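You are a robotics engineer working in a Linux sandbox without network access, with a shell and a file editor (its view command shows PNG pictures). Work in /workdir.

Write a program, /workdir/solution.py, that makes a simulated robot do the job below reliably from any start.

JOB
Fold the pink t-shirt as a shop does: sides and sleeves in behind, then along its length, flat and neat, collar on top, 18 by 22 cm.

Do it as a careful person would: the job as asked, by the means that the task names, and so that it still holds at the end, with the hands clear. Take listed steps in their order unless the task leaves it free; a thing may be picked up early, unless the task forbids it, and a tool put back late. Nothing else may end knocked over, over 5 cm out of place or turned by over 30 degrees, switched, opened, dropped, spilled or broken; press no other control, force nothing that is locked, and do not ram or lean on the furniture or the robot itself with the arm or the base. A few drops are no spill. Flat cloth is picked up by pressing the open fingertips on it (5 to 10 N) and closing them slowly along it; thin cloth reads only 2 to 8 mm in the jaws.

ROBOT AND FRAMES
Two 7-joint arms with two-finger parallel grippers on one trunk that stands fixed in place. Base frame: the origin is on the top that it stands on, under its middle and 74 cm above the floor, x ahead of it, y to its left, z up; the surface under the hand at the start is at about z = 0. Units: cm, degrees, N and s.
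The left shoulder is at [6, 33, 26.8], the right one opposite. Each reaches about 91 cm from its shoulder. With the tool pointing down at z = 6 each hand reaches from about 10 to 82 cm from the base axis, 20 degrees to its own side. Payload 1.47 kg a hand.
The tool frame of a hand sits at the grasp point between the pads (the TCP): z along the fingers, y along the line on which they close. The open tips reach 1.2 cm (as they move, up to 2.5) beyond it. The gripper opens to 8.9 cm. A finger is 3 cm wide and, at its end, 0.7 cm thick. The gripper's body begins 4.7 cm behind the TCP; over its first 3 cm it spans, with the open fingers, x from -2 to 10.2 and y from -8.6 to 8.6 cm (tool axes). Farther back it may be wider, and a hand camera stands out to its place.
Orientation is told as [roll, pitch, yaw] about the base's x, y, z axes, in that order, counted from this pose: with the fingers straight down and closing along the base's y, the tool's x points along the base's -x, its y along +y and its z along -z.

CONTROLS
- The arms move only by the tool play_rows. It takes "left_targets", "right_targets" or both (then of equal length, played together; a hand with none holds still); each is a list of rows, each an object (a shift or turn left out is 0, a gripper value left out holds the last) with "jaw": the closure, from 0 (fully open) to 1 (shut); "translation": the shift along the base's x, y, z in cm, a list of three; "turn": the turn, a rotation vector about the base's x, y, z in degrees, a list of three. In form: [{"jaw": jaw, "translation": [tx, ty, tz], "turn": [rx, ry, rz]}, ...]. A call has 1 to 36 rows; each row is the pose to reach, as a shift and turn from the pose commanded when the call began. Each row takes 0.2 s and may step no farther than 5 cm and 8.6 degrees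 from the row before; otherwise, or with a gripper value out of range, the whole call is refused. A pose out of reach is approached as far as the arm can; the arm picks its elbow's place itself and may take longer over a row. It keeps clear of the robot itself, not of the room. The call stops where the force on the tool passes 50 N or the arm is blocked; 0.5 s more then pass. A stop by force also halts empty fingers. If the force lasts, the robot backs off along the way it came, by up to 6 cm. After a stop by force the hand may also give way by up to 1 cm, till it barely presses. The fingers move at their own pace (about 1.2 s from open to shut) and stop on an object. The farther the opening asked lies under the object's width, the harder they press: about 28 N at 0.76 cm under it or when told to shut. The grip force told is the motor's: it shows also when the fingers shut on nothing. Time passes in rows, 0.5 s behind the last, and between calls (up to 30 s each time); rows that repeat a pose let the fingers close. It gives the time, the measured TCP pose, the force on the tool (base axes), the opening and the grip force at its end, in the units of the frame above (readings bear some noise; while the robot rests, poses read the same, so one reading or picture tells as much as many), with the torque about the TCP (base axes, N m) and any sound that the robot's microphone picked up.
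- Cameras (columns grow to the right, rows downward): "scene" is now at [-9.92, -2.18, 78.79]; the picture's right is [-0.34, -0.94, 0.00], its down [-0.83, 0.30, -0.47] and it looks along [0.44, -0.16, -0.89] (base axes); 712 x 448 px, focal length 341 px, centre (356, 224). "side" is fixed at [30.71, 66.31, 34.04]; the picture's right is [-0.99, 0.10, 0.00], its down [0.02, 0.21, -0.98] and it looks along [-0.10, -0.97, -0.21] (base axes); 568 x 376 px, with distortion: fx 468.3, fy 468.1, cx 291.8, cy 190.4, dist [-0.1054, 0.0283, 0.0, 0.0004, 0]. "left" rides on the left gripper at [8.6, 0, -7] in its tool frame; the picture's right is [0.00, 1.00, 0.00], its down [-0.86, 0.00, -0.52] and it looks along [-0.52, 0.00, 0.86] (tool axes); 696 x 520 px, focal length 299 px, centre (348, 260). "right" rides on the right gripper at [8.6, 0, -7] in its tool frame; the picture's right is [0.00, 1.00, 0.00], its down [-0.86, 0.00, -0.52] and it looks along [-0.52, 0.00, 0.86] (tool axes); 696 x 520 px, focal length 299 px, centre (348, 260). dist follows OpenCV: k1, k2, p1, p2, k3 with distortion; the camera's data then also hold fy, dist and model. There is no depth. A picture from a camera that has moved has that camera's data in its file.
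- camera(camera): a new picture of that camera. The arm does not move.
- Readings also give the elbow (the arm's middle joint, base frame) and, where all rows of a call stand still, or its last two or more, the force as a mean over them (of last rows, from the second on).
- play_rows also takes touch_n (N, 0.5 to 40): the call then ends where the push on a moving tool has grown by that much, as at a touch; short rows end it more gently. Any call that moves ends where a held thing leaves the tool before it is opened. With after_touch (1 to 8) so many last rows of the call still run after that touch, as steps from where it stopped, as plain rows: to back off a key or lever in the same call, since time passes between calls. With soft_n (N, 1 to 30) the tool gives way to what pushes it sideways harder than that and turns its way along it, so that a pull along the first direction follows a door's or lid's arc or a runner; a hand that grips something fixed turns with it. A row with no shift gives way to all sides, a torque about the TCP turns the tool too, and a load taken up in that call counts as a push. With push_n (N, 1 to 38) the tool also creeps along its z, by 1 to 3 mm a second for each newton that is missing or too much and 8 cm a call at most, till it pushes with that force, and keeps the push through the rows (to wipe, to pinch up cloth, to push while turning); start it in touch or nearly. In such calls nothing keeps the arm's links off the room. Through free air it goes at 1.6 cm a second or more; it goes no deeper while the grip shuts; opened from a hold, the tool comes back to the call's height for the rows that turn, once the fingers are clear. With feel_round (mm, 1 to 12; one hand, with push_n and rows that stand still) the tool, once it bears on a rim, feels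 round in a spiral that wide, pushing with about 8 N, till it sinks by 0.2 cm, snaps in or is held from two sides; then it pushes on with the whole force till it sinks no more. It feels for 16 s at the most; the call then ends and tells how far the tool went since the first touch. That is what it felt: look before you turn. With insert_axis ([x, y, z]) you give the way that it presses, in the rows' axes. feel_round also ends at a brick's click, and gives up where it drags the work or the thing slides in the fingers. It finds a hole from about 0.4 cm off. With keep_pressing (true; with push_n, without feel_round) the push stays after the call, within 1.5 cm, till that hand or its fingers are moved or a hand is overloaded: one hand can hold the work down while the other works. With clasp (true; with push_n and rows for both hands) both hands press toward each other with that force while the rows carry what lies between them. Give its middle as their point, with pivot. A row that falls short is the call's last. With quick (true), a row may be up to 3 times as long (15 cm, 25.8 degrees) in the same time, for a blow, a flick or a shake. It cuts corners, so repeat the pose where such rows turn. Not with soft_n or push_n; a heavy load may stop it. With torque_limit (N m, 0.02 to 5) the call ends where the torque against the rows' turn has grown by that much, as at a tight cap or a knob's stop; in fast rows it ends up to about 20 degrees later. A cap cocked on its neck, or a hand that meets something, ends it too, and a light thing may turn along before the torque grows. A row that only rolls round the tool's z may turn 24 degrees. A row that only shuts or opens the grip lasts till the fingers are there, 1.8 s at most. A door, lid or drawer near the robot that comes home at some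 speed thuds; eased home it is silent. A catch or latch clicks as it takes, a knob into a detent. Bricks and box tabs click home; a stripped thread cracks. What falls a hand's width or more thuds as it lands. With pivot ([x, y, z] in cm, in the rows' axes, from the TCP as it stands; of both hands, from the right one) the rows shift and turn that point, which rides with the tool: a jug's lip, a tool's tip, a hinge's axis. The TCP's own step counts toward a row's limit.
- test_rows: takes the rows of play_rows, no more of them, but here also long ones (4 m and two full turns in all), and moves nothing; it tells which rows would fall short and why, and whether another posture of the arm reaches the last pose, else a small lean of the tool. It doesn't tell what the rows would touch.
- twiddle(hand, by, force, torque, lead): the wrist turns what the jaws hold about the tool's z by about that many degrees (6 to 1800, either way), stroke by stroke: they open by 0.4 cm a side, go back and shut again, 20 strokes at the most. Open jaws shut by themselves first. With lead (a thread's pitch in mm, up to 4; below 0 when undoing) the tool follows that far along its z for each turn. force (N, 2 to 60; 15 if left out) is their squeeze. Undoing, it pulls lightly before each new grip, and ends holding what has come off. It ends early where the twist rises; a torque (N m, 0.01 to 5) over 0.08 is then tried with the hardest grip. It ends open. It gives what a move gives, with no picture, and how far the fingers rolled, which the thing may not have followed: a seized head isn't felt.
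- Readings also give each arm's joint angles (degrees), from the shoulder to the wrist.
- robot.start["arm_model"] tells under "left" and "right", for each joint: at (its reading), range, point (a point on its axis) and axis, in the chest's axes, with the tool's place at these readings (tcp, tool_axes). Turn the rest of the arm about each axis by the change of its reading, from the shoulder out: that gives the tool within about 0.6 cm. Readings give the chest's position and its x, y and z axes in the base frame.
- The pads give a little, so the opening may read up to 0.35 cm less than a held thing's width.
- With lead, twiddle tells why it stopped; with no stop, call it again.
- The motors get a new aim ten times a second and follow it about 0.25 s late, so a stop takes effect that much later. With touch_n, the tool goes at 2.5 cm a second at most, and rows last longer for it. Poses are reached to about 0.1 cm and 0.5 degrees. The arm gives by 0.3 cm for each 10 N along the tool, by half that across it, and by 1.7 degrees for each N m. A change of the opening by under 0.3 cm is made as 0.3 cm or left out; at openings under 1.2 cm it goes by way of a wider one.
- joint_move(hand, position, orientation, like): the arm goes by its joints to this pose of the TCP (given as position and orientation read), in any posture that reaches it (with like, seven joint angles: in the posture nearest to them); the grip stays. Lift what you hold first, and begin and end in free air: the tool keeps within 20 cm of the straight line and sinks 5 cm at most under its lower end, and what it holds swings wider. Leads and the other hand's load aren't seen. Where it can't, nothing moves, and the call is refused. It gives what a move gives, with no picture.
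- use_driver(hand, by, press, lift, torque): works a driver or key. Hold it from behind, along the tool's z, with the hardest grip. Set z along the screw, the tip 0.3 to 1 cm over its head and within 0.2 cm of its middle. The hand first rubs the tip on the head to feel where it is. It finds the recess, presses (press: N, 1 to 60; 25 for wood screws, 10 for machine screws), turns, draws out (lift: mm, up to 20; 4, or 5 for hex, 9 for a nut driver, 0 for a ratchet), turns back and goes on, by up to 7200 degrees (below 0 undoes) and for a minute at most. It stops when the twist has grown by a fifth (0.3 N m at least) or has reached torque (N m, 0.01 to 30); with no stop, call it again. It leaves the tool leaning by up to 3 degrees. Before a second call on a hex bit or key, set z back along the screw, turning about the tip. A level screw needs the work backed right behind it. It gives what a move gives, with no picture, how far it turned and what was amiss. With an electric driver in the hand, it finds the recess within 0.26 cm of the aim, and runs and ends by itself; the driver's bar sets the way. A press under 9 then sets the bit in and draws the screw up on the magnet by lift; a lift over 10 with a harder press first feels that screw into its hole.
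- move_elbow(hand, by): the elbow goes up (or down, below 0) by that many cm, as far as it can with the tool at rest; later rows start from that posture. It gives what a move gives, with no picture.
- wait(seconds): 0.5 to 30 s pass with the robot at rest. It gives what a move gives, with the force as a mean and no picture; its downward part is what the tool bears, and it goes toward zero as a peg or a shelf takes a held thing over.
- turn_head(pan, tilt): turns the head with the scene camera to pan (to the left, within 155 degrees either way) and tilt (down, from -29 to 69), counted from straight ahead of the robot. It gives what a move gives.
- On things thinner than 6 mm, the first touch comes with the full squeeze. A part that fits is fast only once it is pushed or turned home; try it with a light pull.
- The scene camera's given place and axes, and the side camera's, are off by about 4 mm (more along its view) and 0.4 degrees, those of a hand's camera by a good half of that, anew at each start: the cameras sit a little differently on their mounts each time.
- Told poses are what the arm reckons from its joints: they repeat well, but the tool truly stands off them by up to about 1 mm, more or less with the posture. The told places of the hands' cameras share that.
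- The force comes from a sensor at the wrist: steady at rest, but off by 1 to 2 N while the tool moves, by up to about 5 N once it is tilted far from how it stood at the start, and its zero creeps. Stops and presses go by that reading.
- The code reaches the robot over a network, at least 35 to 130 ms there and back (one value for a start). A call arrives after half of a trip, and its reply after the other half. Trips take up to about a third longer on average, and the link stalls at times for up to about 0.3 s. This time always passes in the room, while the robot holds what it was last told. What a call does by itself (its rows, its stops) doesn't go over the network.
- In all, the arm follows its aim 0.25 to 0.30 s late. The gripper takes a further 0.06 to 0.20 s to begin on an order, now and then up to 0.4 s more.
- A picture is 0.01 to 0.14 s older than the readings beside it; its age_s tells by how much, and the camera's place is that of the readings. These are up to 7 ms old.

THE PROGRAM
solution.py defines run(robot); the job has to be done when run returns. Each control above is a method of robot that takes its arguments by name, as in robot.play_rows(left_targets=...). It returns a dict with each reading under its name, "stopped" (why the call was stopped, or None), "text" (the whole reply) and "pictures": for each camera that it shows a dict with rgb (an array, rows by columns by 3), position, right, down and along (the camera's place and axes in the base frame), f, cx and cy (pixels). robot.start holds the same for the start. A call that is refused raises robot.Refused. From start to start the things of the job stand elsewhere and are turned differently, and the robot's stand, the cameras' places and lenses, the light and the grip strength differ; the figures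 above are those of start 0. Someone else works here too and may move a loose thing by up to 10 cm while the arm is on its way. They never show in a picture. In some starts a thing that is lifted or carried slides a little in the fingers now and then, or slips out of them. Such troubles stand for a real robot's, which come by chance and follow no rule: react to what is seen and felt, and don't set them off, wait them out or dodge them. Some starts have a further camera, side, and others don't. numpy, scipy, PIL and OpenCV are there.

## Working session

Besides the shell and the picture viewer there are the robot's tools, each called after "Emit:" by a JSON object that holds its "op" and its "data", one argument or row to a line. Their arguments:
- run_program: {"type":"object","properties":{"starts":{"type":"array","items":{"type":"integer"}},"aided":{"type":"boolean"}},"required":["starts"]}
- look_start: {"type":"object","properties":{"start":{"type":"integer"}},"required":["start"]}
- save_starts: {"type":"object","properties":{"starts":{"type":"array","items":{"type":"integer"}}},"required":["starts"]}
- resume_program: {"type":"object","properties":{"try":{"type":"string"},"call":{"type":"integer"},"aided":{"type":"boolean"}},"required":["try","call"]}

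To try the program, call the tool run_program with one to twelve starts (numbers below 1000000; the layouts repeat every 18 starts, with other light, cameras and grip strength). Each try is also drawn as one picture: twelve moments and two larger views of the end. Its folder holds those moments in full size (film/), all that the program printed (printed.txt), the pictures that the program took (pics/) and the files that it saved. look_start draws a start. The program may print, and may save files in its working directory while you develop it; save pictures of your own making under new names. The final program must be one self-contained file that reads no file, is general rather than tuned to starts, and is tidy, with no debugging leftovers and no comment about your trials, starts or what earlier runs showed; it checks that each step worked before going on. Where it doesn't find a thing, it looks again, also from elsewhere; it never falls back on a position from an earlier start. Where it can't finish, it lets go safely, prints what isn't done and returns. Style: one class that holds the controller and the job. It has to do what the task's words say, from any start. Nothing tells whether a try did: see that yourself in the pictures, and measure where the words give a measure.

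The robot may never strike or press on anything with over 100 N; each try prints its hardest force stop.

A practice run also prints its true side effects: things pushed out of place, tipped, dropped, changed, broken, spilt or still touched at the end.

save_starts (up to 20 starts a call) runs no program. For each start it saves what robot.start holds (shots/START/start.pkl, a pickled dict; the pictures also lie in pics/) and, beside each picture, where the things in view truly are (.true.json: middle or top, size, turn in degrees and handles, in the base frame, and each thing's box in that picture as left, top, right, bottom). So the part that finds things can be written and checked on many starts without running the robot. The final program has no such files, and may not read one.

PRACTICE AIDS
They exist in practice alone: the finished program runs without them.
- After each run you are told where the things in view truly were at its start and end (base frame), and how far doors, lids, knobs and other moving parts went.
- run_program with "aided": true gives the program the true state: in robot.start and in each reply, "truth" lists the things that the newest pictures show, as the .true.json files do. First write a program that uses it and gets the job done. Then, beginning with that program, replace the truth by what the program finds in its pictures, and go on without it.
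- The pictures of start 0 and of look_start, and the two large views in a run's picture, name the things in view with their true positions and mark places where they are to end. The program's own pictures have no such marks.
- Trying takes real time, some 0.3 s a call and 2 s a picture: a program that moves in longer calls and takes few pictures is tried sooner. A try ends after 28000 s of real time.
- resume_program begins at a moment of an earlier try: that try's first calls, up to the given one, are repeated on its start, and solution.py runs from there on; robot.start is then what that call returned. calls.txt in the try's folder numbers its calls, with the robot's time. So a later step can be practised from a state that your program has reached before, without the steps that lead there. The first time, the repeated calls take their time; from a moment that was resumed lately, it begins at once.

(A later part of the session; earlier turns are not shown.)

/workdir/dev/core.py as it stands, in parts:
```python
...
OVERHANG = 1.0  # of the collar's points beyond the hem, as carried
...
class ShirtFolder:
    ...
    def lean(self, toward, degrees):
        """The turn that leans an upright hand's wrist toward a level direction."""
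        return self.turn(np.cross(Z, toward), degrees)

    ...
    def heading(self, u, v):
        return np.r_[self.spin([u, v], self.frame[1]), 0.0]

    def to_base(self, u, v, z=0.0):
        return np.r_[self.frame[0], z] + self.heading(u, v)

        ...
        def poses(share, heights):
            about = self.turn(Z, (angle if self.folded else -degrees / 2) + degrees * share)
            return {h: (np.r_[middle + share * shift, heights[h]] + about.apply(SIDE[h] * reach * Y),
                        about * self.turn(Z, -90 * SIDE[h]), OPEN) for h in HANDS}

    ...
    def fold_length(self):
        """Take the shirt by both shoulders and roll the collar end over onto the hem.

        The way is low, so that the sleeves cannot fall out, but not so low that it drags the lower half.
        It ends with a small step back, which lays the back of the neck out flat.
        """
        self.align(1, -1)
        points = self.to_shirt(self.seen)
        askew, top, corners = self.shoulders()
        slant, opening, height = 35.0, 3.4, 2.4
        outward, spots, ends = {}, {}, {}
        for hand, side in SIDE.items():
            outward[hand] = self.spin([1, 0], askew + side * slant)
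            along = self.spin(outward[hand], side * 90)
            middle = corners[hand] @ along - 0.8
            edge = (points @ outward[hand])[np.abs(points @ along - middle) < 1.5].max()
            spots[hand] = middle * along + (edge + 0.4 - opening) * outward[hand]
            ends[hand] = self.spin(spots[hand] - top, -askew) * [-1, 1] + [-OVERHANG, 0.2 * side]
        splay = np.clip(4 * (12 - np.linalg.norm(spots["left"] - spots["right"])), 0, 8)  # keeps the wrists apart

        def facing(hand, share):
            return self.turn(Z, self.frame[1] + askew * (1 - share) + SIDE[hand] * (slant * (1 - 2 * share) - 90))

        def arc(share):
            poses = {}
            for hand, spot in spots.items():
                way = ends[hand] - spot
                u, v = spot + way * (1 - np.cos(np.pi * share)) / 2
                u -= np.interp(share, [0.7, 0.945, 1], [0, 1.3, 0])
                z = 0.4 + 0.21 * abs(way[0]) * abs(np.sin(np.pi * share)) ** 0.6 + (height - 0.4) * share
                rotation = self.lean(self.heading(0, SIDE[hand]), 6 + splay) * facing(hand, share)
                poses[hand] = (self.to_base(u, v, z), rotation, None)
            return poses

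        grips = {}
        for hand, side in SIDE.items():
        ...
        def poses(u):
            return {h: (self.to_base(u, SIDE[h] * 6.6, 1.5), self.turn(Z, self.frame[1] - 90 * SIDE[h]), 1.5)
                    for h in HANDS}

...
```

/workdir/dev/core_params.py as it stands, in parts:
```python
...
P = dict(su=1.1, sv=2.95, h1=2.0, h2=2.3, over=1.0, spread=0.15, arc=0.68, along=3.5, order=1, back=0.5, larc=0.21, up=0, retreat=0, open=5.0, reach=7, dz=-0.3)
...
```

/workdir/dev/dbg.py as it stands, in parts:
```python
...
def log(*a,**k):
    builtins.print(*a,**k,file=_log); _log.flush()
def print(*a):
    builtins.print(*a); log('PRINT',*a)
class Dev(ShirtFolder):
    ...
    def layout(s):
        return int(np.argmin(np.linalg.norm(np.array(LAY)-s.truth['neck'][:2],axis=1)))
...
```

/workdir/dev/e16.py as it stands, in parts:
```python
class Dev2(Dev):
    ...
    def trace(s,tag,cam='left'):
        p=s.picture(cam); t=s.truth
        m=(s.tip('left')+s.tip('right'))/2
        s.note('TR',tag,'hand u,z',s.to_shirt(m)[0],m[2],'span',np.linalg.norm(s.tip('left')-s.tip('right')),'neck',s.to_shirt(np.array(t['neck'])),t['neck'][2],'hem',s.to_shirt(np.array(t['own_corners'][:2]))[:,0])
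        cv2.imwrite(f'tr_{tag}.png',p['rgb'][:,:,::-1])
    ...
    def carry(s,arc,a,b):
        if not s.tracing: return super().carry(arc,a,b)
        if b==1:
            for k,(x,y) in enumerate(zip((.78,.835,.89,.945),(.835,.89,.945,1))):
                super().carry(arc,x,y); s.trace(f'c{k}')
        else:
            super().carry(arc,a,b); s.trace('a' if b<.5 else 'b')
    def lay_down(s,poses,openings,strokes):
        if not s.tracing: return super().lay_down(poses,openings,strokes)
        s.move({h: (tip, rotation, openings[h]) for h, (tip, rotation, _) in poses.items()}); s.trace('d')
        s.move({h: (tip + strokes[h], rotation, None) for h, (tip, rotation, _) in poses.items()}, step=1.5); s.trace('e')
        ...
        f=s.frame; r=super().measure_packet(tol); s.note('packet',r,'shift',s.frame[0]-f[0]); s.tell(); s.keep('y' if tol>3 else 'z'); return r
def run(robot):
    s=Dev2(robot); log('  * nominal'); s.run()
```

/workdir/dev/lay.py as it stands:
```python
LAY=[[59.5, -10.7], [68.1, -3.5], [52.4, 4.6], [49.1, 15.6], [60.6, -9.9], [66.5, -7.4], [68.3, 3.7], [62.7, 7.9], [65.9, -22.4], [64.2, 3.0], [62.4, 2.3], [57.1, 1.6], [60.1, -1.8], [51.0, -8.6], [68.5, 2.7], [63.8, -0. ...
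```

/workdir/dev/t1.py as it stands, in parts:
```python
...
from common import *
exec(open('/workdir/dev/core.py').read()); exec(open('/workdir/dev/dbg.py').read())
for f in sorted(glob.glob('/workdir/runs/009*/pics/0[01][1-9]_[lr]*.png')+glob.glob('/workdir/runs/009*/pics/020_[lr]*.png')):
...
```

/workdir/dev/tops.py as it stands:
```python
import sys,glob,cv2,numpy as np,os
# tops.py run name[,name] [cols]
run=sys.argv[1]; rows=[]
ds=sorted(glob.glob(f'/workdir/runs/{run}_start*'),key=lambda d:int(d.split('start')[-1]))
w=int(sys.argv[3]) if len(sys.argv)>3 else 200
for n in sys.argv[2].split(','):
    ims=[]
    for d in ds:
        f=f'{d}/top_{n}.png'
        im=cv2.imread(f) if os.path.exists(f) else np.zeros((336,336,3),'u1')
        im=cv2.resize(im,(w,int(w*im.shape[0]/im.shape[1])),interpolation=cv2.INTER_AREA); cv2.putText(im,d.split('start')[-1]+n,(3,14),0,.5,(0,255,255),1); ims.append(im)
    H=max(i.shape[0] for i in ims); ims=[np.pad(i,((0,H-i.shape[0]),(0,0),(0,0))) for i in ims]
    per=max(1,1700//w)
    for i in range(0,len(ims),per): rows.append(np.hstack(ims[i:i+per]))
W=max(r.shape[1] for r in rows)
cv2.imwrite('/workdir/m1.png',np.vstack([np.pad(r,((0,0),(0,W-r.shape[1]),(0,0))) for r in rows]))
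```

View /workdir/m0.png

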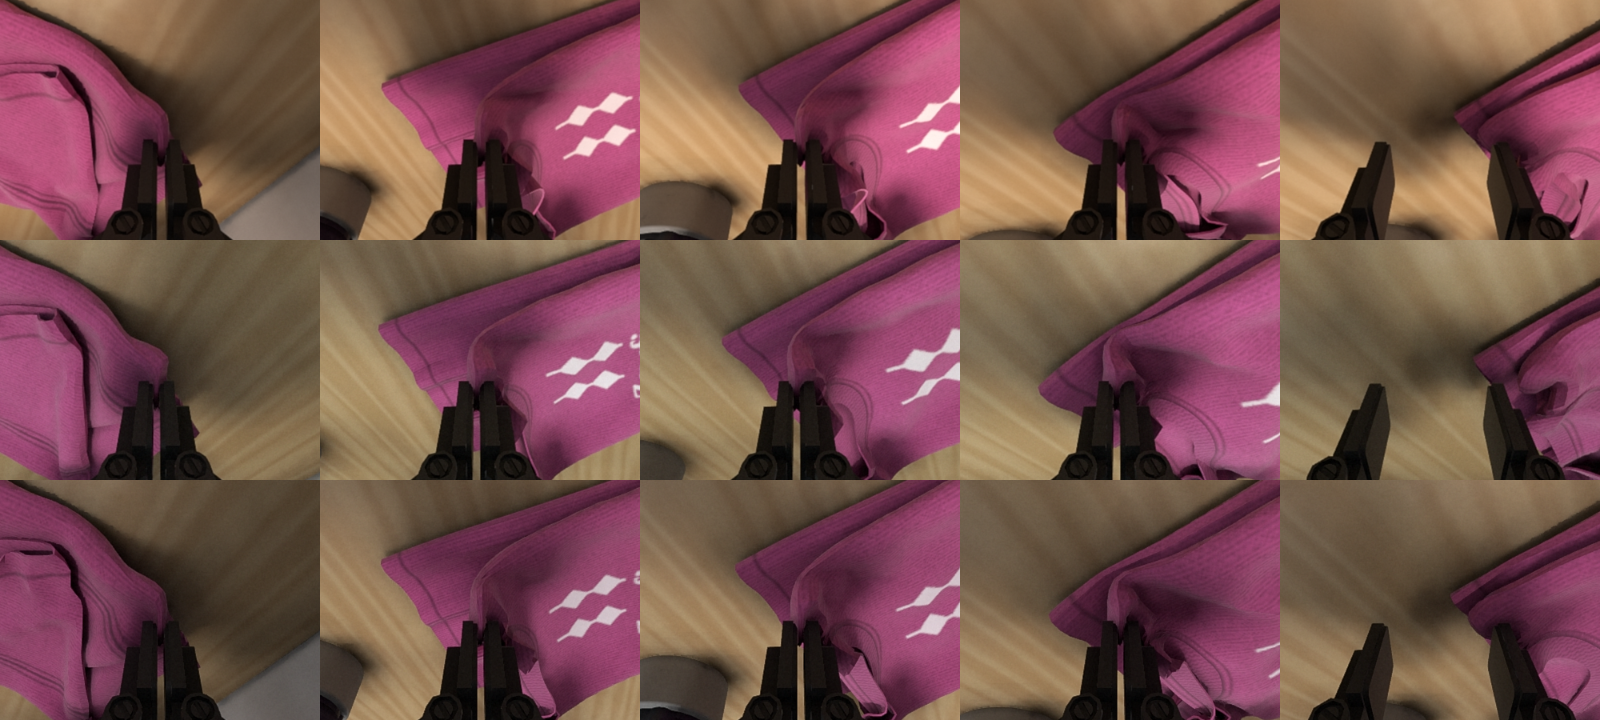

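```bash
cd /workdir; cat > dev/cl.py <<'E'
import sys,glob,cv2,numpy as np
rows=[]
for r in sys.argv[1:]:
    d=glob.glob(f'/workdir/runs/{r}_*')[0]; fs=sorted(glob.glob(d+'/pics/*_left.png'))[1:]
    t=[cv2.resize(cv2.imread(f)[220:500,300:580],(260,260)) for f in fs[:-1]][-4:]
    t=[t[0]*0]*(4-len(t))+t
    c=cv2.resize(cv2.imread(fs[-1])[130:390,200:500],(300,260)); cv2.putText(c,r,(4,16),0,.6,(255,255,255),1)
    rows.append(np.hstack(t+[c]))
cv2.imwrite('/workdir/m0.png',np.vstack(rows))
E
python3 dev/cl.py 034
```

```text
(no output)
```

View /workdir/m0.png

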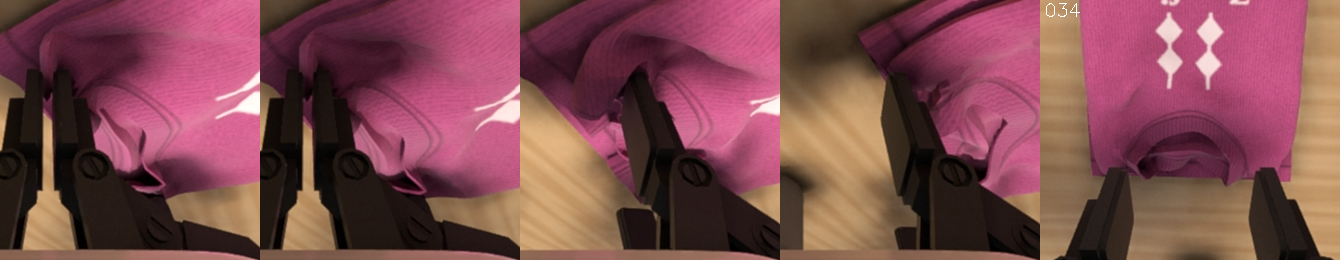

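```bash
cd /workdir; cat > dev/mk.py <<'E'
import sys
s=open('/workdir/dev/core.py').read()
def rep(a,b):
    global s
    assert s.count(a)==1,a
    s=s.replace(a,b)
rep('slant, opening, height = 35.0, 3.4, 2.4',"slant, opening, height = P['slant'], P['open'], P['height']")
rep('[-OVERHANG, 0.2 * side]',"[-P['hang'], P['spread'] * side]")
rep('[0, 1.3, 0])',"[0, P['over'], 0])")
rep('(edge + 0.4 - opening)',"(edge + P['beyond'] - opening)")
rep('''                poses[hand] = (self.to_base(u, v, z), rotation, None)
            return poses

        grips = {}''','''                rotation = self.lean(self.heading(-1, 0), np.interp(share, P['ps'], P['pv'])) * rotation
                poses[hand] = (self.to_base(u, v, z), rotation, None)
            return poses

        grips = {}''')
s+="\nP=dict(slant=35.0,open=3.4,height=2.4,hang=1.0,spread=0.2,over=1.3,beyond=0.4,ps=[0,1],pv=[0,0])\n"
e=open('/workdir/dev/e16.py').read(); e=e[:e.index('def run')]
e=e.replace("zip((.78,.835,.89,.945),(.835,.89,.945,1))","zip((.78,.945),(.945,1))").replace("f'c{k}'","f'c{k+2}'")
e=e.replace("for h, (tip, rotation, _) in poses.items()}); s.trace('d')","for h, (tip, rotation, _) in poses.items()})")
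s+=open('/workdir/dev/lay.py').read()+open('/workdir/dev/dbg.py').read()+e+'''
V=%s
def run(robot):
    s=Dev2(robot); v=V[s.layout()%%len(V)]; P.update(v); log('  *',v); s.run()
'''%sys.argv[1]
open('/workdir/solution.py','w').write(s); compile(s,'s','exec')
E
cat > dev/tr.py <<'E'
import sys,glob,re,numpy as np
out=[]
for r in sys.argv[1:]:
  for d in sorted(glob.glob(f'/workdir/runs/{r}_start*')):
    L=open(d+'/log.txt').read().split('\n'); t=''
    for l in L:
        if '* TR' in l:
            tag=l.split()[2]; n=[float(x) for x in re.findall(r'-?\d+\.?\d*',l.split('u,z')[1])]
            if tag=='e': t+=f' e {n[3]-np.mean(n[6:8]):4.1f},{n[5]:.1f}'
            else: t+=f' {tag} {n[3]-n[0]:4.1f},{n[5]-n[1]:4.1f}'
            if tag=='c2': t+=f' hem{np.mean(n[6:8]):4.1f}'
    tr=[l for l in L if '* truth' in l][-1]; n=[float(x) for x in re.findall(r'-?\d+\.?\d*',tr)]
    pk=[l for l in L if 'PRINT' in l]; pk=' '.join(re.findall(r'\d+\.?\d*',pk[0])) if len(pk)==2 else str(pk)
    out.append((L[0][4:],f"{d.split('start')[1]:>5}{t} | end {n[8]-(n[0]+n[2])/2:4.1f},{n[14]:.1f} top {n[15]} {pk}"))
last=None
for v,t in sorted(out):
    if v!=last: print(v); last=v
    print(t)
E
python3 dev/tr.py 033; python3 dev/mk.py "[dict(ps=[0.05,0.4,0.78,1],pv=[0,28,28,0]),dict(open=2.7)]"
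```

```text
nominal
  163 a  1.9, 0.8 b -1.5, 1.1 c0 -1.7, 0.9 c1 -2.0, 0.7 c2 -2.0, 0.8 hem-1.4 c3 -2.1, 0.9 d -2.4,-0.3 e  0.7,0.9 | end  0.7,1.0 top 3.2 18.7 21.2 93
  170 a  2.1,-1.6 b  2.4,-0.5 c0  2.4,-0.5 c1  2.3,-0.3 c2  2.4,-0.3 hem-0.1 c3  1.8, 0.7 d  3.3, 0.2 e -0.6,1.4 | end -0.6,1.6 top 3.2 18.7 21.5 91
 5006 a  2.1,-1.5 b  2.4,-0.5 c0  2.4,-0.5 c1  2.3,-0.2 c2  2.3,-0.2 hem 0.0 c3  1.9, 0.5 d  3.3, 0.2 e -0.4,1.4 | end -0.5,1.7 top 3.1 18.7 21.9 92
 5010 a  2.5,-0.3 b -1.0, 0.7 c0 -1.1, 0.6 c1 -1.4, 0.5 c2 -1.4, 0.5 hem-1.0 c3 -1.6, 0.8 d -1.3, 0.6 e  0.8,1.2 | end  0.8,1.2 top 3.2 18.6 21.2 93
 5018 a  2.0,-0.2 b -1.7, 0.4 c0 -1.8, 0.4 c1 -1.9, 0.4 c2 -2.0, 0.2 hem-0.7 c3 -2.0, 0.3 d -2.5,-1.1 e  0.2,1.0 | end  0.0,1.3 top 3.2 18.5 22.1 91
 5024 a  2.4,-1.1 b  1.8, 0.4 c0  1.5, 0.4 c1  1.2, 0.1 c2 -0.7,-2.3 hem 0.2 c3 -0.9,-0.9 d -0.4,-1.1 e  2.2,0.6 | end  2.0,0.5 top 3.1 18.5 20.9 95
```

Emit:
{"op": "run_program", "data": {
  "starts": [5024,5006,170,5010,5026,5027,5028,5029,5031,5033,5035,5037],
  "aided": true
}}

```text
start 5024: the program ran to its end; ended at 187 s after 115 calls; force stops 0; side effects: none; picture: runs/035_start5024/film.png
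truly, at the start (base frame, cm): pink t-shirt middle [33.1, -1.6, 0.2], its own corners (two of the hem, then the upper outer ends) [[16.1, -24.5, 0.2], [6.0, 7.2, 0.2], [36.4, 25.9, 0.3], [51.7, -22.2, 0.3]], the middle of its top edge [52.4, 4.6, 0.2], 100% lying open
truly, at the end (base frame, cm): pink t-shirt middle [24.6, 1.3, 1.2], its own corners (two of the hem, then the upper outer ends) [[14.1, -1.0, 1.5], [14.1, 3.8, 1.5], [21.7, -4.4, 1.5], [24.3, 4.5, 0.8]], the middle of its top edge [15.2, 1.5, 0.7], 25% lying open
The packet measures 18.6 by 21.2 cm and fills 93% of that rectangle.
The shirt is folded.

start 5006: the program ran to its end; ended at 180 s after 115 calls; force stops 0; side effects: none; picture: runs/035_start5006/film.png
truly, at the start (base frame, cm): pink t-shirt middle [33.1, -1.6, 0.2], its own corners (two of the hem, then the upper outer ends) [[16.1, -24.5, 0.2], [6.0, 7.2, 0.2], [36.4, 25.9, 0.3], [51.7, -22.2, 0.3]], the middle of its top edge [52.4, 4.6, 0.2], 100% lying open
truly, at the end (base frame, cm): pink t-shirt middle [24.5, 1.0, 1.3], its own corners (two of the hem, then the upper outer ends) [[14.5, -1.6, 1.0], [14.6, 2.6, 1.4], [21.5, -4.6, 1.9], [26.2, 1.9, 1.6]], the middle of its top edge [15.0, 1.2, 0.6], 25% lying open
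The packet measures 18.7 by 21.7 cm and fills 91% of that rectangle.
The shirt is folded.

start 170: the program ran to its end; ended at 185 s after 115 calls; force stops 0; side effects: none; picture: runs/035_start170/film.png
truly, at the start (base frame, cm): pink t-shirt middle [46.9, -15.5, 0.2], its own corners (two of the hem, then the upper outer ends) [[19.4, -23.3, 0.2], [30.8, 8.0, 0.2], [66.3, 4.3, 0.3], [49.0, -43.1, 0.4]], the middle of its top edge [65.9, -22.4, 0.2], 100% lying open
truly, at the end (base frame, cm): pink t-shirt middle [30.5, 0.7, 1.2], its own corners (two of the hem, then the upper outer ends) [[19.6, -2.7, 1.8], [20.0, 2.8, 1.5], [27.3, -4.7, 1.7], [29.0, 5.1, 0.9]], the middle of its top edge [21.2, 0.5, 0.7], 26% lying open
The packet measures 18.4 by 21.5 cm and fills 93% of that rectangle.
The shirt is folded.

start 5010: the program ran to its end; ended at 142 s after 85 calls; force stops 0; side effects: none; picture: runs/035_start5010/film.png
truly, at the start (base frame, cm): pink t-shirt middle [48.2, 0.9, 0.2], its own corners (two of the hem, then the upper outer ends) [[27.6, -18.8, 0.2], [23.0, 14.2, 0.2], [56.1, 27.5, 0.3], [63.0, -22.5, 0.3]], the middle of its top edge [68.3, 3.7, 0.2], 100% lying open
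truly, at the end (base frame, cm): pink t-shirt middle [33.0, 0.8, 1.3], its own corners (two of the hem, then the upper outer ends) [[20.4, -2.2, 1.9], [21.1, 3.1, 1.7], [31.5, -4.9, 1.6], [31.6, 5.6, 0.9]], the middle of its top edge [24.0, 0.2, 1.3], 28% lying open
Stopped: a hand fell short (out of reach). Not done: the fold along the length, patting it flat, a neat packet of the right size.

start 5026: the program ran to its end; ended at 141 s after 85 calls; force stops 0; side effects: none; picture: runs/035_start5026/film.png
truly, at the start (base frame, cm): pink t-shirt middle [40.7, -6.0, 0.2], its own corners (two of the hem, then the upper outer ends) [[14.8, -17.9, 0.2], [21.1, 14.7, 0.2], [56.8, 16.6, 0.3], [47.2, -33.0, 0.3]], the middle of its top edge [60.6, -9.9, 0.2], 100% lying open
truly, at the end (base frame, cm): pink t-shirt middle [31.7, 1.0, 1.3], its own corners (two of the hem, then the upper outer ends) [[19.4, -1.6, 1.8], [19.6, 2.8, 1.8], [30.4, -5.3, 2.1], [30.3, 5.9, 0.9]], the middle of its top edge [22.8, 0.6, 1.1], 27% lying open
Stopped: a hand fell short (out of reach). Not done: the fold along the length, patting it flat, a neat packet of the right size.

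start 5027: the program ran to its end; ended at 178 s after 115 calls; force stops 0; side effects: none; picture: runs/035_start5027/film.png
truly, at the start (base frame, cm): pink t-shirt middle [47.1, -1.7, 0.2], its own corners (two of the hem, then the upper outer ends) [[20.2, -11.1, 0.2], [29.6, 20.9, 0.2], [65.3, 19.3, 0.3], [50.9, -29.1, 0.3]], the middle of its top edge [66.5, -7.4, 0.2], 100% lying open
truly, at the end (base frame, cm): pink t-shirt middle [30.2, 1.5, 1.2], its own corners (two of the hem, then the upper outer ends) [[19.7, -0.7, 1.6], [19.1, 4.4, 1.8], [27.6, -4.7, 1.4], [28.5, 5.5, 1.2]], the middle of its top edge [19.8, 2.3, 1.2], 26% lying open
The packet measures 18.2 by 21.6 cm and fills 93% of that rectangle.
The shirt is folded.

start 5028: the program ran to its end; ended at 146 s after 85 calls; force stops 0; side effects: none; picture: runs/035_start5028/film.png
truly, at the start (base frame, cm): pink t-shirt middle [48.2, 0.9, 0.2], its own corners (two of the hem, then the upper outer ends) [[27.6, -18.8, 0.2], [23.0, 14.2, 0.2], [56.1, 27.5, 0.3], [63.0, -22.5, 0.3]], the middle of its top edge [68.3, 3.7, 0.2], 100% lying open
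truly, at the end (base frame, cm): pink t-shirt middle [34.1, 1.9, 1.4], its own corners (two of the hem, then the upper outer ends) [[20.8, -0.4, 2.4], [20.4, 4.2, 1.7], [33.6, -2.3, 1.4], [34.7, 8.1, 0.9]], the middle of its top edge [26.6, 1.1, 1.1], 29% lying open
Stopped: a hand fell short (out of reach). Not done: the fold along the length, patting it flat, a neat packet of the right size.

start 5029: the program ran to its end; ended at 222 s after 139 calls; force stops 0; side effects: none; picture: runs/035_start5029/film.png
truly, at the start (base frame, cm): pink t-shirt middle [43.1, 2.9, 0.2], its own corners (two of the hem, then the upper outer ends) [[24.8, -19.0, 0.2], [16.5, 13.2, 0.2], [47.9, 30.1, 0.3], [60.5, -18.7, 0.3]], the middle of its top edge [62.7, 7.9, 0.2], 100% lying open
truly, at the end (base frame, cm): pink t-shirt middle [30.4, 1.0, 1.2], its own corners (two of the hem, then the upper outer ends) [[20.0, -1.2, 1.1], [20.0, 2.3, 1.3], [28.2, -5.3, 1.5], [29.7, 4.6, 0.9]], the middle of its top edge [19.7, 1.2, 1.1], 25% lying open
Trying again: the cloth is not in the fingers.
The packet measures 18.4 by 21.7 cm and fills 92% of that rectangle.
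The shirt is folded.

start 5031: the program ran to its end; ended at 213 s after 139 calls; force stops 0; side effects: none; picture: runs/035_start5031/film.png
truly, at the start (base frame, cm): pink t-shirt middle [44.4, -1.5, 0.2], its own corners (two of the hem, then the upper outer ends) [[25.5, -22.8, 0.2], [18.1, 9.7, 0.2], [50.1, 25.7, 0.3], [61.1, -23.6, 0.3]], the middle of its top edge [64.2, 3.0, 0.2], 100% lying open
truly, at the end (base frame, cm): pink t-shirt middle [31.0, 0.7, 1.2], its own corners (two of the hem, then the upper outer ends) [[20.4, -0.7, 1.2], [20.6, 2.8, 1.6], [28.7, -6.1, 1.8], [29.7, 5.6, 0.9]], the middle of its top edge [20.2, 1.3, 1.4], 25% lying open
Trying again: the cloth is not in the fingers.
The packet measures 17.8 by 21.9 cm and fills 93% of that rectangle.
The shirt is folded.

start 5033: the program ran to its end; ended at 178 s after 115 calls; force stops 0; side effects: none; picture: runs/035_start5033/film.png
truly, at the start (base frame, cm): pink t-shirt middle [37.1, -1.7, 0.2], its own corners (two of the hem, then the upper outer ends) [[16.9, -21.9, 0.2], [11.6, 11.0, 0.2], [44.4, 25.1, 0.3], [52.5, -24.7, 0.3]], the middle of its top edge [57.1, 1.6, 0.2], 100% lying open
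truly, at the end (base frame, cm): pink t-shirt middle [24.4, 0.5, 1.2], its own corners (two of the hem, then the upper outer ends) [[13.2, -1.1, 1.8], [13.4, 2.7, 1.8], [21.7, -5.7, 1.7], [23.6, 5.3, 0.9]], the middle of its top edge [14.4, 0.6, 1.8], 26% lying open
The packet measures 18.4 by 21.3 cm and fills 95% of that rectangle.
The shirt is folded.

start 5035: the program ran to its end; ended at 183 s after 115 calls; force stops 0; side effects: none; picture: runs/035_start5035/film.png
truly, at the start (base frame, cm): pink t-shirt middle [30.8, -6.7, 0.2], its own corners (two of the hem, then the upper outer ends) [[6.2, -21.0, 0.2], [9.4, 12.1, 0.2], [44.7, 17.4, 0.3], [39.8, -32.9, 0.3]], the middle of its top edge [51.0, -8.6, 0.2], 100% lying open
truly, at the end (base frame, cm): pink t-shirt middle [28.9, 0.3, 1.2], its own corners (two of the hem, then the upper outer ends) [[17.6, -2.6, 1.8], [18.4, 2.6, 1.8], [25.8, -5.9, 1.5], [29.7, 3.8, 0.9]], the middle of its top edge [18.7, 0.4, 1.3], 26% lying open
The packet measures 18.3 by 21.7 cm and fills 95% of that rectangle.
The shirt is folded.

start 5037: the program ran to its end; ended at 182 s after 115 calls; force stops 0; side effects: none; picture: runs/035_start5037/film.png
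truly, at the start (base frame, cm): pink t-shirt middle [44.6, -7.1, 0.2], its own corners (two of the hem, then the upper outer ends) [[28.0, -30.3, 0.2], [17.3, 1.2, 0.2], [47.4, 20.5, 0.3], [63.5, -27.3, 0.3]], the middle of its top edge [63.8, -0.6, 0.2], 100% lying open
truly, at the end (base frame, cm): pink t-shirt middle [30.6, 0.4, 1.2], its own corners (two of the hem, then the upper outer ends) [[20.5, -1.6, 1.7], [20.7, 2.6, 1.5], [27.1, -5.2, 1.3], [28.8, 5.2, 0.9]], the middle of its top edge [20.9, 0.8, 1.3], 25% lying open
The packet measures 18.3 by 21.3 cm and fills 93% of that rectangle.
The shirt is folded.
```

```bash
cd /workdir; python3 dev/tr.py 035
```

```text
{'open': 2.7}
 5027 a  1.9,-1.0 b  2.2,-0.4 c2  2.4,-0.6 hem-0.9 c3  1.2, 0.8 e  0.4,1.3 | end  0.4,1.2 top 2.9 18.2 21.6 93
 5029 e 42.4,0.2 a  2.2,-1.8 b  2.3,-1.0 c2  2.5,-1.2 hem-0.2 c3  1.8,-0.0 e -0.3,1.0 | end -0.3,1.1 top 3.2 ['PRINT Trying again: the cloth is not in the fingers.', 'PRINT The packet measures 18.4 by 21.7 cm and fills 92% of that rectangle.', 'PRINT The shirt is folded.']
 5031 e 42.5,0.2 a  2.4,-0.9 b  2.5,-1.1 c2  2.6,-0.6 hem-0.2 c3  1.7, 0.8 e -0.4,1.1 | end -0.3,1.4 top 3.1 ['PRINT Trying again: the cloth is not in the fingers.', 'PRINT The packet measures 17.8 by 21.9 cm and fills 93% of that rectangle.', 'PRINT The shirt is folded.']
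 5033 a  1.6,-0.9 b  0.8, 0.1 c2 -1.1,-1.0 hem-1.5 c3 -0.6, 0.9 e  1.1,1.6 | end  1.0,1.8 top 3.2 18.4 21.3 95
 5035 a  2.1,-0.4 b -1.5, 0.2 c2 -1.6,-0.2 hem-1.4 c3 -1.7, 0.4 e  0.7,1.0 | end  0.8,1.3 top 3.1 18.3 21.7 95
 5037 a  2.2,-1.2 b  1.1, 0.2 c2 -1.0,-1.8 hem-0.1 c3 -1.3,-0.5 e  0.9,1.3 | end  0.4,1.3 top 3.1 18.3 21.3 93
{'ps': [0.05, 0.4, 0.78, 1], 'pv': [0, 28, 28, 0]}
  170 a  2.5,-1.1 b  0.8, 1.4 c2 -1.1,-1.8 hem-0.2 c3 -1.3,-0.4 e  1.9,0.8 | end  1.4,0.7 top 3.1 18.4 21.5 93
 5006 a  2.1,-1.4 b -0.5, 0.2 c2 -0.7,-0.9 hem 0.4 c3 -1.2,-0.1 e  0.8,0.6 | end  0.4,0.6 top 3.3 18.7 21.7 91
 5010 a  2.1, 0.2 | end 42.7,0.2 top 2.7 ['PRINT Stopped: a hand fell short (out of reach). Not done: the fold along the length, patting it flat, a neat packet of the right size.']
 5024 a  2.2,-1.3 b -0.3, 0.0 c2 -0.5,-1.5 hem 0.0 c3 -1.1,-0.1 e  1.7,0.7 | end  1.1,0.7 top 3.4 18.6 21.2 93
 5026 a  1.9,-1.8 | end 42.8,0.2 top 2.6 ['PRINT Stopped: a hand fell short (out of reach). Not done: the fold along the length, patting it flat, a neat packet of the right size.']
 5028 a  2.3,-0.8 | end 41.8,0.2 top 3.7 ['PRINT Stopped: a hand fell short (out of reach). Not done: the fold along the length, patting it flat, a neat packet of the right size.']
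```

```bash
cd /workdir; python3 dev/mk.py "[dict(ps=[0.3,0.6,0.945,1],pv=[0,-15,-15,0]),dict(ps=[0.3,0.6,0.945,1],pv=[0,-15,-15,-6],over=0.5)]"
```

```text
(no output)
```

Emit:
{"op": "run_program", "data": {
  "starts": [5024,5006,170,5010,5026,5027,5028,5029,5031,5033,5035,5037],
  "aided": true
}}

```text
start 5024: the program ran to its end; ended at 182 s after 115 calls; force stops 0; side effects: none; picture: runs/036_start5024/film.png
truly, at the start (base frame, cm): pink t-shirt middle [33.1, -1.6, 0.2], its own corners (two of the hem, then the upper outer ends) [[16.1, -24.5, 0.2], [6.0, 7.2, 0.2], [36.4, 25.9, 0.3], [51.7, -22.2, 0.3]], the middle of its top edge [52.4, 4.6, 0.2], 100% lying open
truly, at the end (base frame, cm): pink t-shirt middle [24.2, 1.1, 1.2], its own corners (two of the hem, then the upper outer ends) [[13.8, -2.7, 1.7], [13.8, 2.7, 1.4], [21.6, -5.2, 1.6], [25.0, 3.1, 1.4]], the middle of its top edge [15.1, 1.3, 0.6], 26% lying open
The packet measures 18.1 by 21.4 cm and fills 95% of that rectangle.
The shirt is folded.

start 5006: the program ran to its end; ended at 182 s after 115 calls; force stops 0; side effects: none; picture: runs/036_start5006/film.png
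truly, at the start (base frame, cm): pink t-shirt middle [33.1, -1.6, 0.2], its own corners (two of the hem, then the upper outer ends) [[16.1, -24.5, 0.2], [6.0, 7.2, 0.2], [36.4, 25.9, 0.3], [51.7, -22.2, 0.3]], the middle of its top edge [52.4, 4.6, 0.2], 100% lying open
truly, at the end (base frame, cm): pink t-shirt middle [24.4, 1.2, 1.2], its own corners (two of the hem, then the upper outer ends) [[13.7, -2.6, 1.6], [14.4, 2.7, 1.5], [21.5, -5.0, 1.5], [26.4, 3.2, 0.8]], the middle of its top edge [15.4, 1.0, 0.9], 25% lying open
The packet measures 18.1 by 21.4 cm and fills 94% of that rectangle.
The shirt is folded.

start 170: the program ran to its end; ended at 178 s after 115 calls; force stops 0; side effects: none; picture: runs/036_start170/film.png
truly, at the start (base frame, cm): pink t-shirt middle [46.9, -15.5, 0.2], its own corners (two of the hem, then the upper outer ends) [[19.4, -23.3, 0.2], [30.8, 8.0, 0.2], [66.3, 4.3, 0.3], [49.0, -43.1, 0.4]], the middle of its top edge [65.9, -22.4, 0.2], 100% lying open
truly, at the end (base frame, cm): pink t-shirt middle [29.9, 0.6, 1.2], its own corners (two of the hem, then the upper outer ends) [[18.8, -3.3, 1.8], [19.2, 1.9, 1.7], [27.6, -5.5, 1.5], [31.4, 2.7, 0.7]], the middle of its top edge [20.0, 0.3, 1.1], 26% lying open
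The packet measures 18.4 by 21.4 cm and fills 94% of that rectangle.
The shirt is folded.

start 5010: the program ran to its end; ended at 185 s after 115 calls; force stops 0; side effects: none; picture: runs/036_start5010/film.png
truly, at the start (base frame, cm): pink t-shirt middle [48.2, 0.9, 0.2], its own corners (two of the hem, then the upper outer ends) [[27.6, -18.8, 0.2], [23.0, 14.2, 0.2], [56.1, 27.5, 0.3], [63.0, -22.5, 0.3]], the middle of its top edge [68.3, 3.7, 0.2], 100% lying open
truly, at the end (base frame, cm): pink t-shirt middle [30.0, 1.0, 1.2], its own corners (two of the hem, then the upper outer ends) [[19.3, -2.4, 1.7], [19.7, 2.4, 1.7], [26.9, -2.8, 1.3], [29.8, 4.5, 0.9]], the middle of its top edge [19.7, 0.5, 1.6], 26% lying open
The packet measures 18.9 by 21.5 cm and fills 91% of that rectangle.
The shirt is folded.

start 5026: the program ran to its end; ended at 183 s after 115 calls; force stops 0; side effects: none; picture: runs/036_start5026/film.png
truly, at the start (base frame, cm): pink t-shirt middle [40.7, -6.0, 0.2], its own corners (two of the hem, then the upper outer ends) [[14.8, -17.9, 0.2], [21.1, 14.7, 0.2], [56.8, 16.6, 0.3], [47.2, -33.0, 0.3]], the middle of its top edge [60.6, -9.9, 0.2], 100% lying open
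truly, at the end (base frame, cm): pink t-shirt middle [30.0, 0.8, 1.2], its own corners (two of the hem, then the upper outer ends) [[19.4, -1.5, 1.5], [19.2, 2.4, 1.7], [27.7, -5.7, 1.6], [30.3, 3.5, 1.0]], the middle of its top edge [19.8, 1.4, 1.5], 25% lying open
The packet measures 17.8 by 21.5 cm and fills 95% of that rectangle.
The shirt is folded.

start 5027: the program ran to its end; ended at 175 s after 115 calls; force stops 0; side effects: none; picture: runs/036_start5027/film.png
truly, at the start (base frame, cm): pink t-shirt middle [47.1, -1.7, 0.2], its own corners (two of the hem, then the upper outer ends) [[20.2, -11.1, 0.2], [29.6, 20.9, 0.2], [65.3, 19.3, 0.3], [50.9, -29.1, 0.3]], the middle of its top edge [66.5, -7.4, 0.2], 100% lying open
truly, at the end (base frame, cm): pink t-shirt middle [30.5, 1.0, 1.2], its own corners (two of the hem, then the upper outer ends) [[20.1, -1.1, 2.0], [19.9, 4.0, 1.7], [28.0, -5.1, 1.6], [31.7, 2.0, 0.6]], the middle of its top edge [20.3, 1.3, 1.1], 26% lying open
The packet measures 18.3 by 21.4 cm and fills 92% of that rectangle.
The shirt is folded.

start 5028: the program ran to its end; ended at 181 s after 115 calls; force stops 0; side effects: none; picture: runs/036_start5028/film.png
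truly, at the start (base frame, cm): pink t-shirt middle [48.2, 0.9, 0.2], its own corners (two of the hem, then the upper outer ends) [[27.6, -18.8, 0.2], [23.0, 14.2, 0.2], [56.1, 27.5, 0.3], [63.0, -22.5, 0.3]], the middle of its top edge [68.3, 3.7, 0.2], 100% lying open
truly, at the end (base frame, cm): pink t-shirt middle [30.1, 1.3, 1.3], its own corners (two of the hem, then the upper outer ends) [[19.9, -0.3, 1.9], [19.9, 4.0, 1.7], [27.2, -4.7, 1.6], [31.3, 3.0, 1.2]], the middle of its top edge [20.9, 1.9, 1.6], 25% lying open
The packet measures 18.0 by 21.3 cm and fills 93% of that rectangle.
The shirt is folded.

start 5029: the program ran to its end; ended at 186 s after 115 calls; force stops 0; side effects: none; picture: runs/036_start5029/film.png
truly, at the start (base frame, cm): pink t-shirt middle [43.1, 2.9, 0.2], its own corners (two of the hem, then the upper outer ends) [[24.8, -19.0, 0.2], [16.5, 13.2, 0.2], [47.9, 30.1, 0.3], [60.5, -18.7, 0.3]], the middle of its top edge [62.7, 7.9, 0.2], 100% lying open
truly, at the end (base frame, cm): pink t-shirt middle [30.6, 1.0, 1.2], its own corners (two of the hem, then the upper outer ends) [[19.8, -1.3, 1.6], [20.3, 3.0, 1.7], [28.4, -5.8, 1.6], [30.2, 6.7, 0.9]], the middle of its top edge [20.0, 0.5, 1.7], 26% lying open
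The packet measures 18.0 by 22.0 cm and fills 93% of that rectangle.
The shirt is folded.

start 5031: the program ran to its end; ended at 185 s after 115 calls; force stops 0; side effects: none; picture: runs/036_start5031/film.png
truly, at the start (base frame, cm): pink t-shirt middle [44.4, -1.5, 0.2], its own corners (two of the hem, then the upper outer ends) [[25.5, -22.8, 0.2], [18.1, 9.7, 0.2], [50.1, 25.7, 0.3], [61.1, -23.6, 0.3]], the middle of its top edge [64.2, 3.0, 0.2], 100% lying open
truly, at the end (base frame, cm): pink t-shirt middle [29.3, 0.7, 1.2], its own corners (two of the hem, then the upper outer ends) [[18.9, -1.2, 1.7], [18.6, 3.2, 1.8], [27.5, -5.9, 1.5], [30.9, 2.6, 1.3]], the middle of its top edge [19.0, 1.3, 1.1], 26% lying open
The packet measures 18.1 by 21.8 cm and fills 92% of that rectangle.
The shirt is folded.

start 5033: the program ran to its end; ended at 183 s after 115 calls; force stops 0; side effects: none; picture: runs/036_start5033/film.png
truly, at the start (base frame, cm): pink t-shirt middle [37.1, -1.7, 0.2], its own corners (two of the hem, then the upper outer ends) [[16.9, -21.9, 0.2], [11.6, 11.0, 0.2], [44.4, 25.1, 0.3], [52.5, -24.7, 0.3]], the middle of its top edge [57.1, 1.6, 0.2], 100% lying open
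truly, at the end (base frame, cm): pink t-shirt middle [24.6, 0.7, 1.2], its own corners (two of the hem, then the upper outer ends) [[13.8, -2.7, 1.5], [14.4, 2.5, 1.6], [21.7, -5.6, 1.4], [26.1, 3.1, 0.7]], the middle of its top edge [14.1, 0.2, 1.7], 26% lying open
The packet measures 18.5 by 21.9 cm and fills 93% of that rectangle.
The shirt is folded.

start 5035: the program ran to its end; ended at 182 s after 115 calls; force stops 0; side effects: none; picture: runs/036_start5035/film.png
truly, at the start (base frame, cm): pink t-shirt middle [30.8, -6.7, 0.2], its own corners (two of the hem, then the upper outer ends) [[6.2, -21.0, 0.2], [9.4, 12.1, 0.2], [44.7, 17.4, 0.3], [39.8, -32.9, 0.3]], the middle of its top edge [51.0, -8.6, 0.2], 100% lying open
truly, at the end (base frame, cm): pink t-shirt middle [29.5, 0.7, 1.2], its own corners (two of the hem, then the upper outer ends) [[19.0, -0.7, 1.7], [19.5, 2.9, 1.6], [26.3, -5.2, 1.5], [31.3, 3.1, 0.7]], the middle of its top edge [18.9, 0.7, 1.9], 25% lying open
The packet measures 18.5 by 22.0 cm and fills 92% of that rectangle.
The shirt is folded.

start 5037: the program ran to its end; ended at 182 s after 115 calls; force stops 0; side effects: none; picture: runs/036_start5037/film.png
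truly, at the start (base frame, cm): pink t-shirt middle [44.6, -7.1, 0.2], its own corners (two of the hem, then the upper outer ends) [[28.0, -30.3, 0.2], [17.3, 1.2, 0.2], [47.4, 20.5, 0.3], [63.5, -27.3, 0.3]], the middle of its top edge [63.8, -0.6, 0.2], 100% lying open
truly, at the end (base frame, cm): pink t-shirt middle [29.7, 0.9, 1.2], its own corners (two of the hem, then the upper outer ends) [[19.2, -1.1, 1.5], [19.3, 3.1, 1.4], [27.6, -5.8, 1.4], [29.2, 3.2, 0.9]], the middle of its top edge [19.3, 1.2, 1.0], 25% lying open
The packet measures 18.7 by 21.9 cm and fills 91% of that rectangle.
The shirt is folded.
```

```bash
cd /workdir; python3 dev/tr.py 036; python3 dev/tops.py 036 z 200
```

```text
{'ps': [0.3, 0.6, 0.945, 1], 'pv': [0, -15, -15, -6], 'over': 0.5}
 5027 a  2.3,-0.8 b -0.3, 0.9 c2 -0.3, 1.1 hem-0.2 c3 -0.6, 1.3 e  0.6,0.7 | end  0.3,1.1 top 3.1 18.3 21.4 92
 5029 a  2.1,-0.7 b  0.0, 0.9 c2 -0.9, 0.8 hem-0.2 c3 -1.1, 0.8 e -0.1,1.3 | end -0.1,1.7 top 3.2 18.0 22.0 93
 5031 a  1.9,-1.2 b  2.2, 0.2 c2  1.0, 0.9 hem-0.4 c3 -0.7, 1.3 e  0.3,0.8 | end  0.3,1.1 top 3.1 18.1 21.8 92
 5033 a  2.0,-0.5 b  0.1, 0.6 c2 -1.3, 0.4 hem 0.1 c3 -2.0, 0.3 e -0.2,1.5 | end -0.0,1.7 top 3.2 18.5 21.9 93
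 5035 a  2.4,-1.1 b  0.8, 0.5 c2 -0.9, 0.4 hem 0.3 c3 -1.1, 0.7 e -0.4,1.5 | end -0.3,1.9 top 3.0 18.5 22.0 92
 5037 a  2.3,-1.2 b -0.9, 0.8 c2 -1.8, 0.4 hem-0.2 c3 -1.9, 0.5 e -0.1,1.3 | end  0.1,1.0 top 3.1 18.7 21.9 91
{'ps': [0.3, 0.6, 0.945, 1], 'pv': [0, -15, -15, 0]}
  170 a  2.0,-1.1 b  1.6, 0.3 c2  1.0, 0.3 hem-1.2 c3 -2.0,-0.1 e  1.2,0.9 | end  1.0,1.1 top 3.1 18.4 21.4 94
 5006 a  2.0,-1.5 b  1.1, 0.7 c2  0.4, 0.9 hem-0.7 c3 -1.1, 0.1 e  1.8,0.9 | end  1.4,0.9 top 3.2 18.1 21.4 94
 5010 a  2.3,-1.4 b  0.7, 0.5 c2 -2.0,-0.9 hem-1.3 c3 -2.1,-0.3 e  1.5,0.9 | end  0.2,1.6 top 3.3 18.9 21.5 91
 5024 a  2.3,-1.2 b -0.8,-1.9 c2 -0.9,-2.2 hem-0.4 c3 -2.0,-0.8 e  1.8,0.6 | end  1.3,0.6 top 3.1 18.1 21.4 95
 5026 a  1.9,-1.6 b  2.5,-0.5 c2  2.2,-0.5 hem-0.8 c3  1.2, 1.4 e  0.6,1.3 | end  0.6,1.5 top 3.2 17.8 21.5 95
 5028 a  2.5,-1.0 b  0.6, 0.9 c2 -0.8, 0.5 hem-0.3 c3 -1.7,-0.5 e  1.1,1.6 | end  1.0,1.6 top 3.2 18.0 21.3 93
```

View /workdir/m1.png

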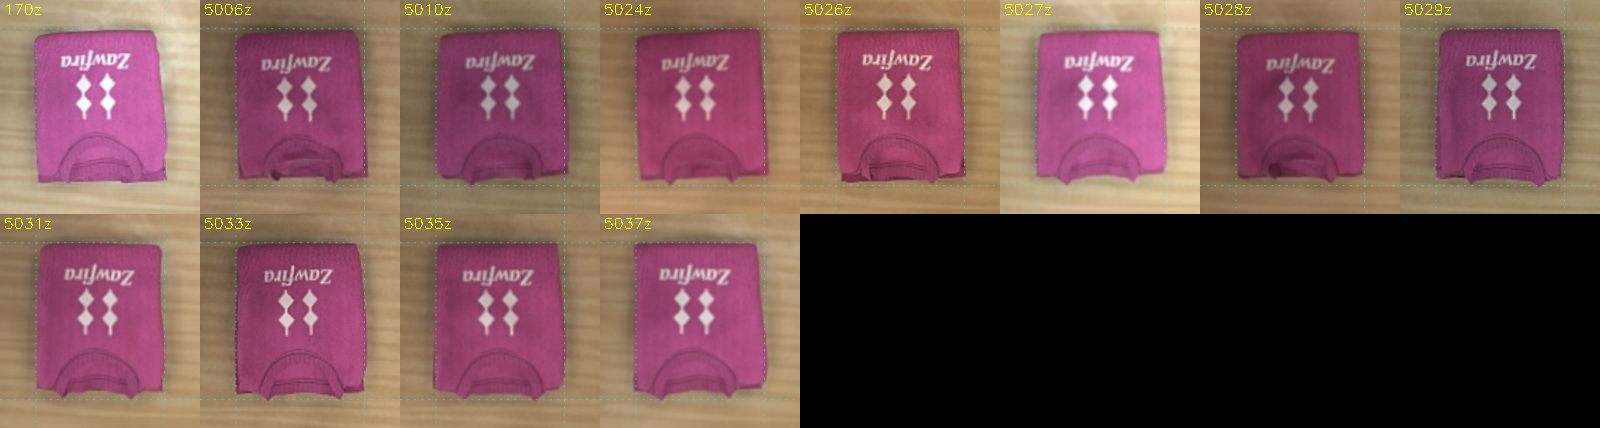

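```bash
cd /workdir; python3 dev/mk.py "[dict(ps=[0.3,0.6,0.945,1],pv=[0,-15,-15,-6],over=0.5)]"
```

```text
(no output)
```

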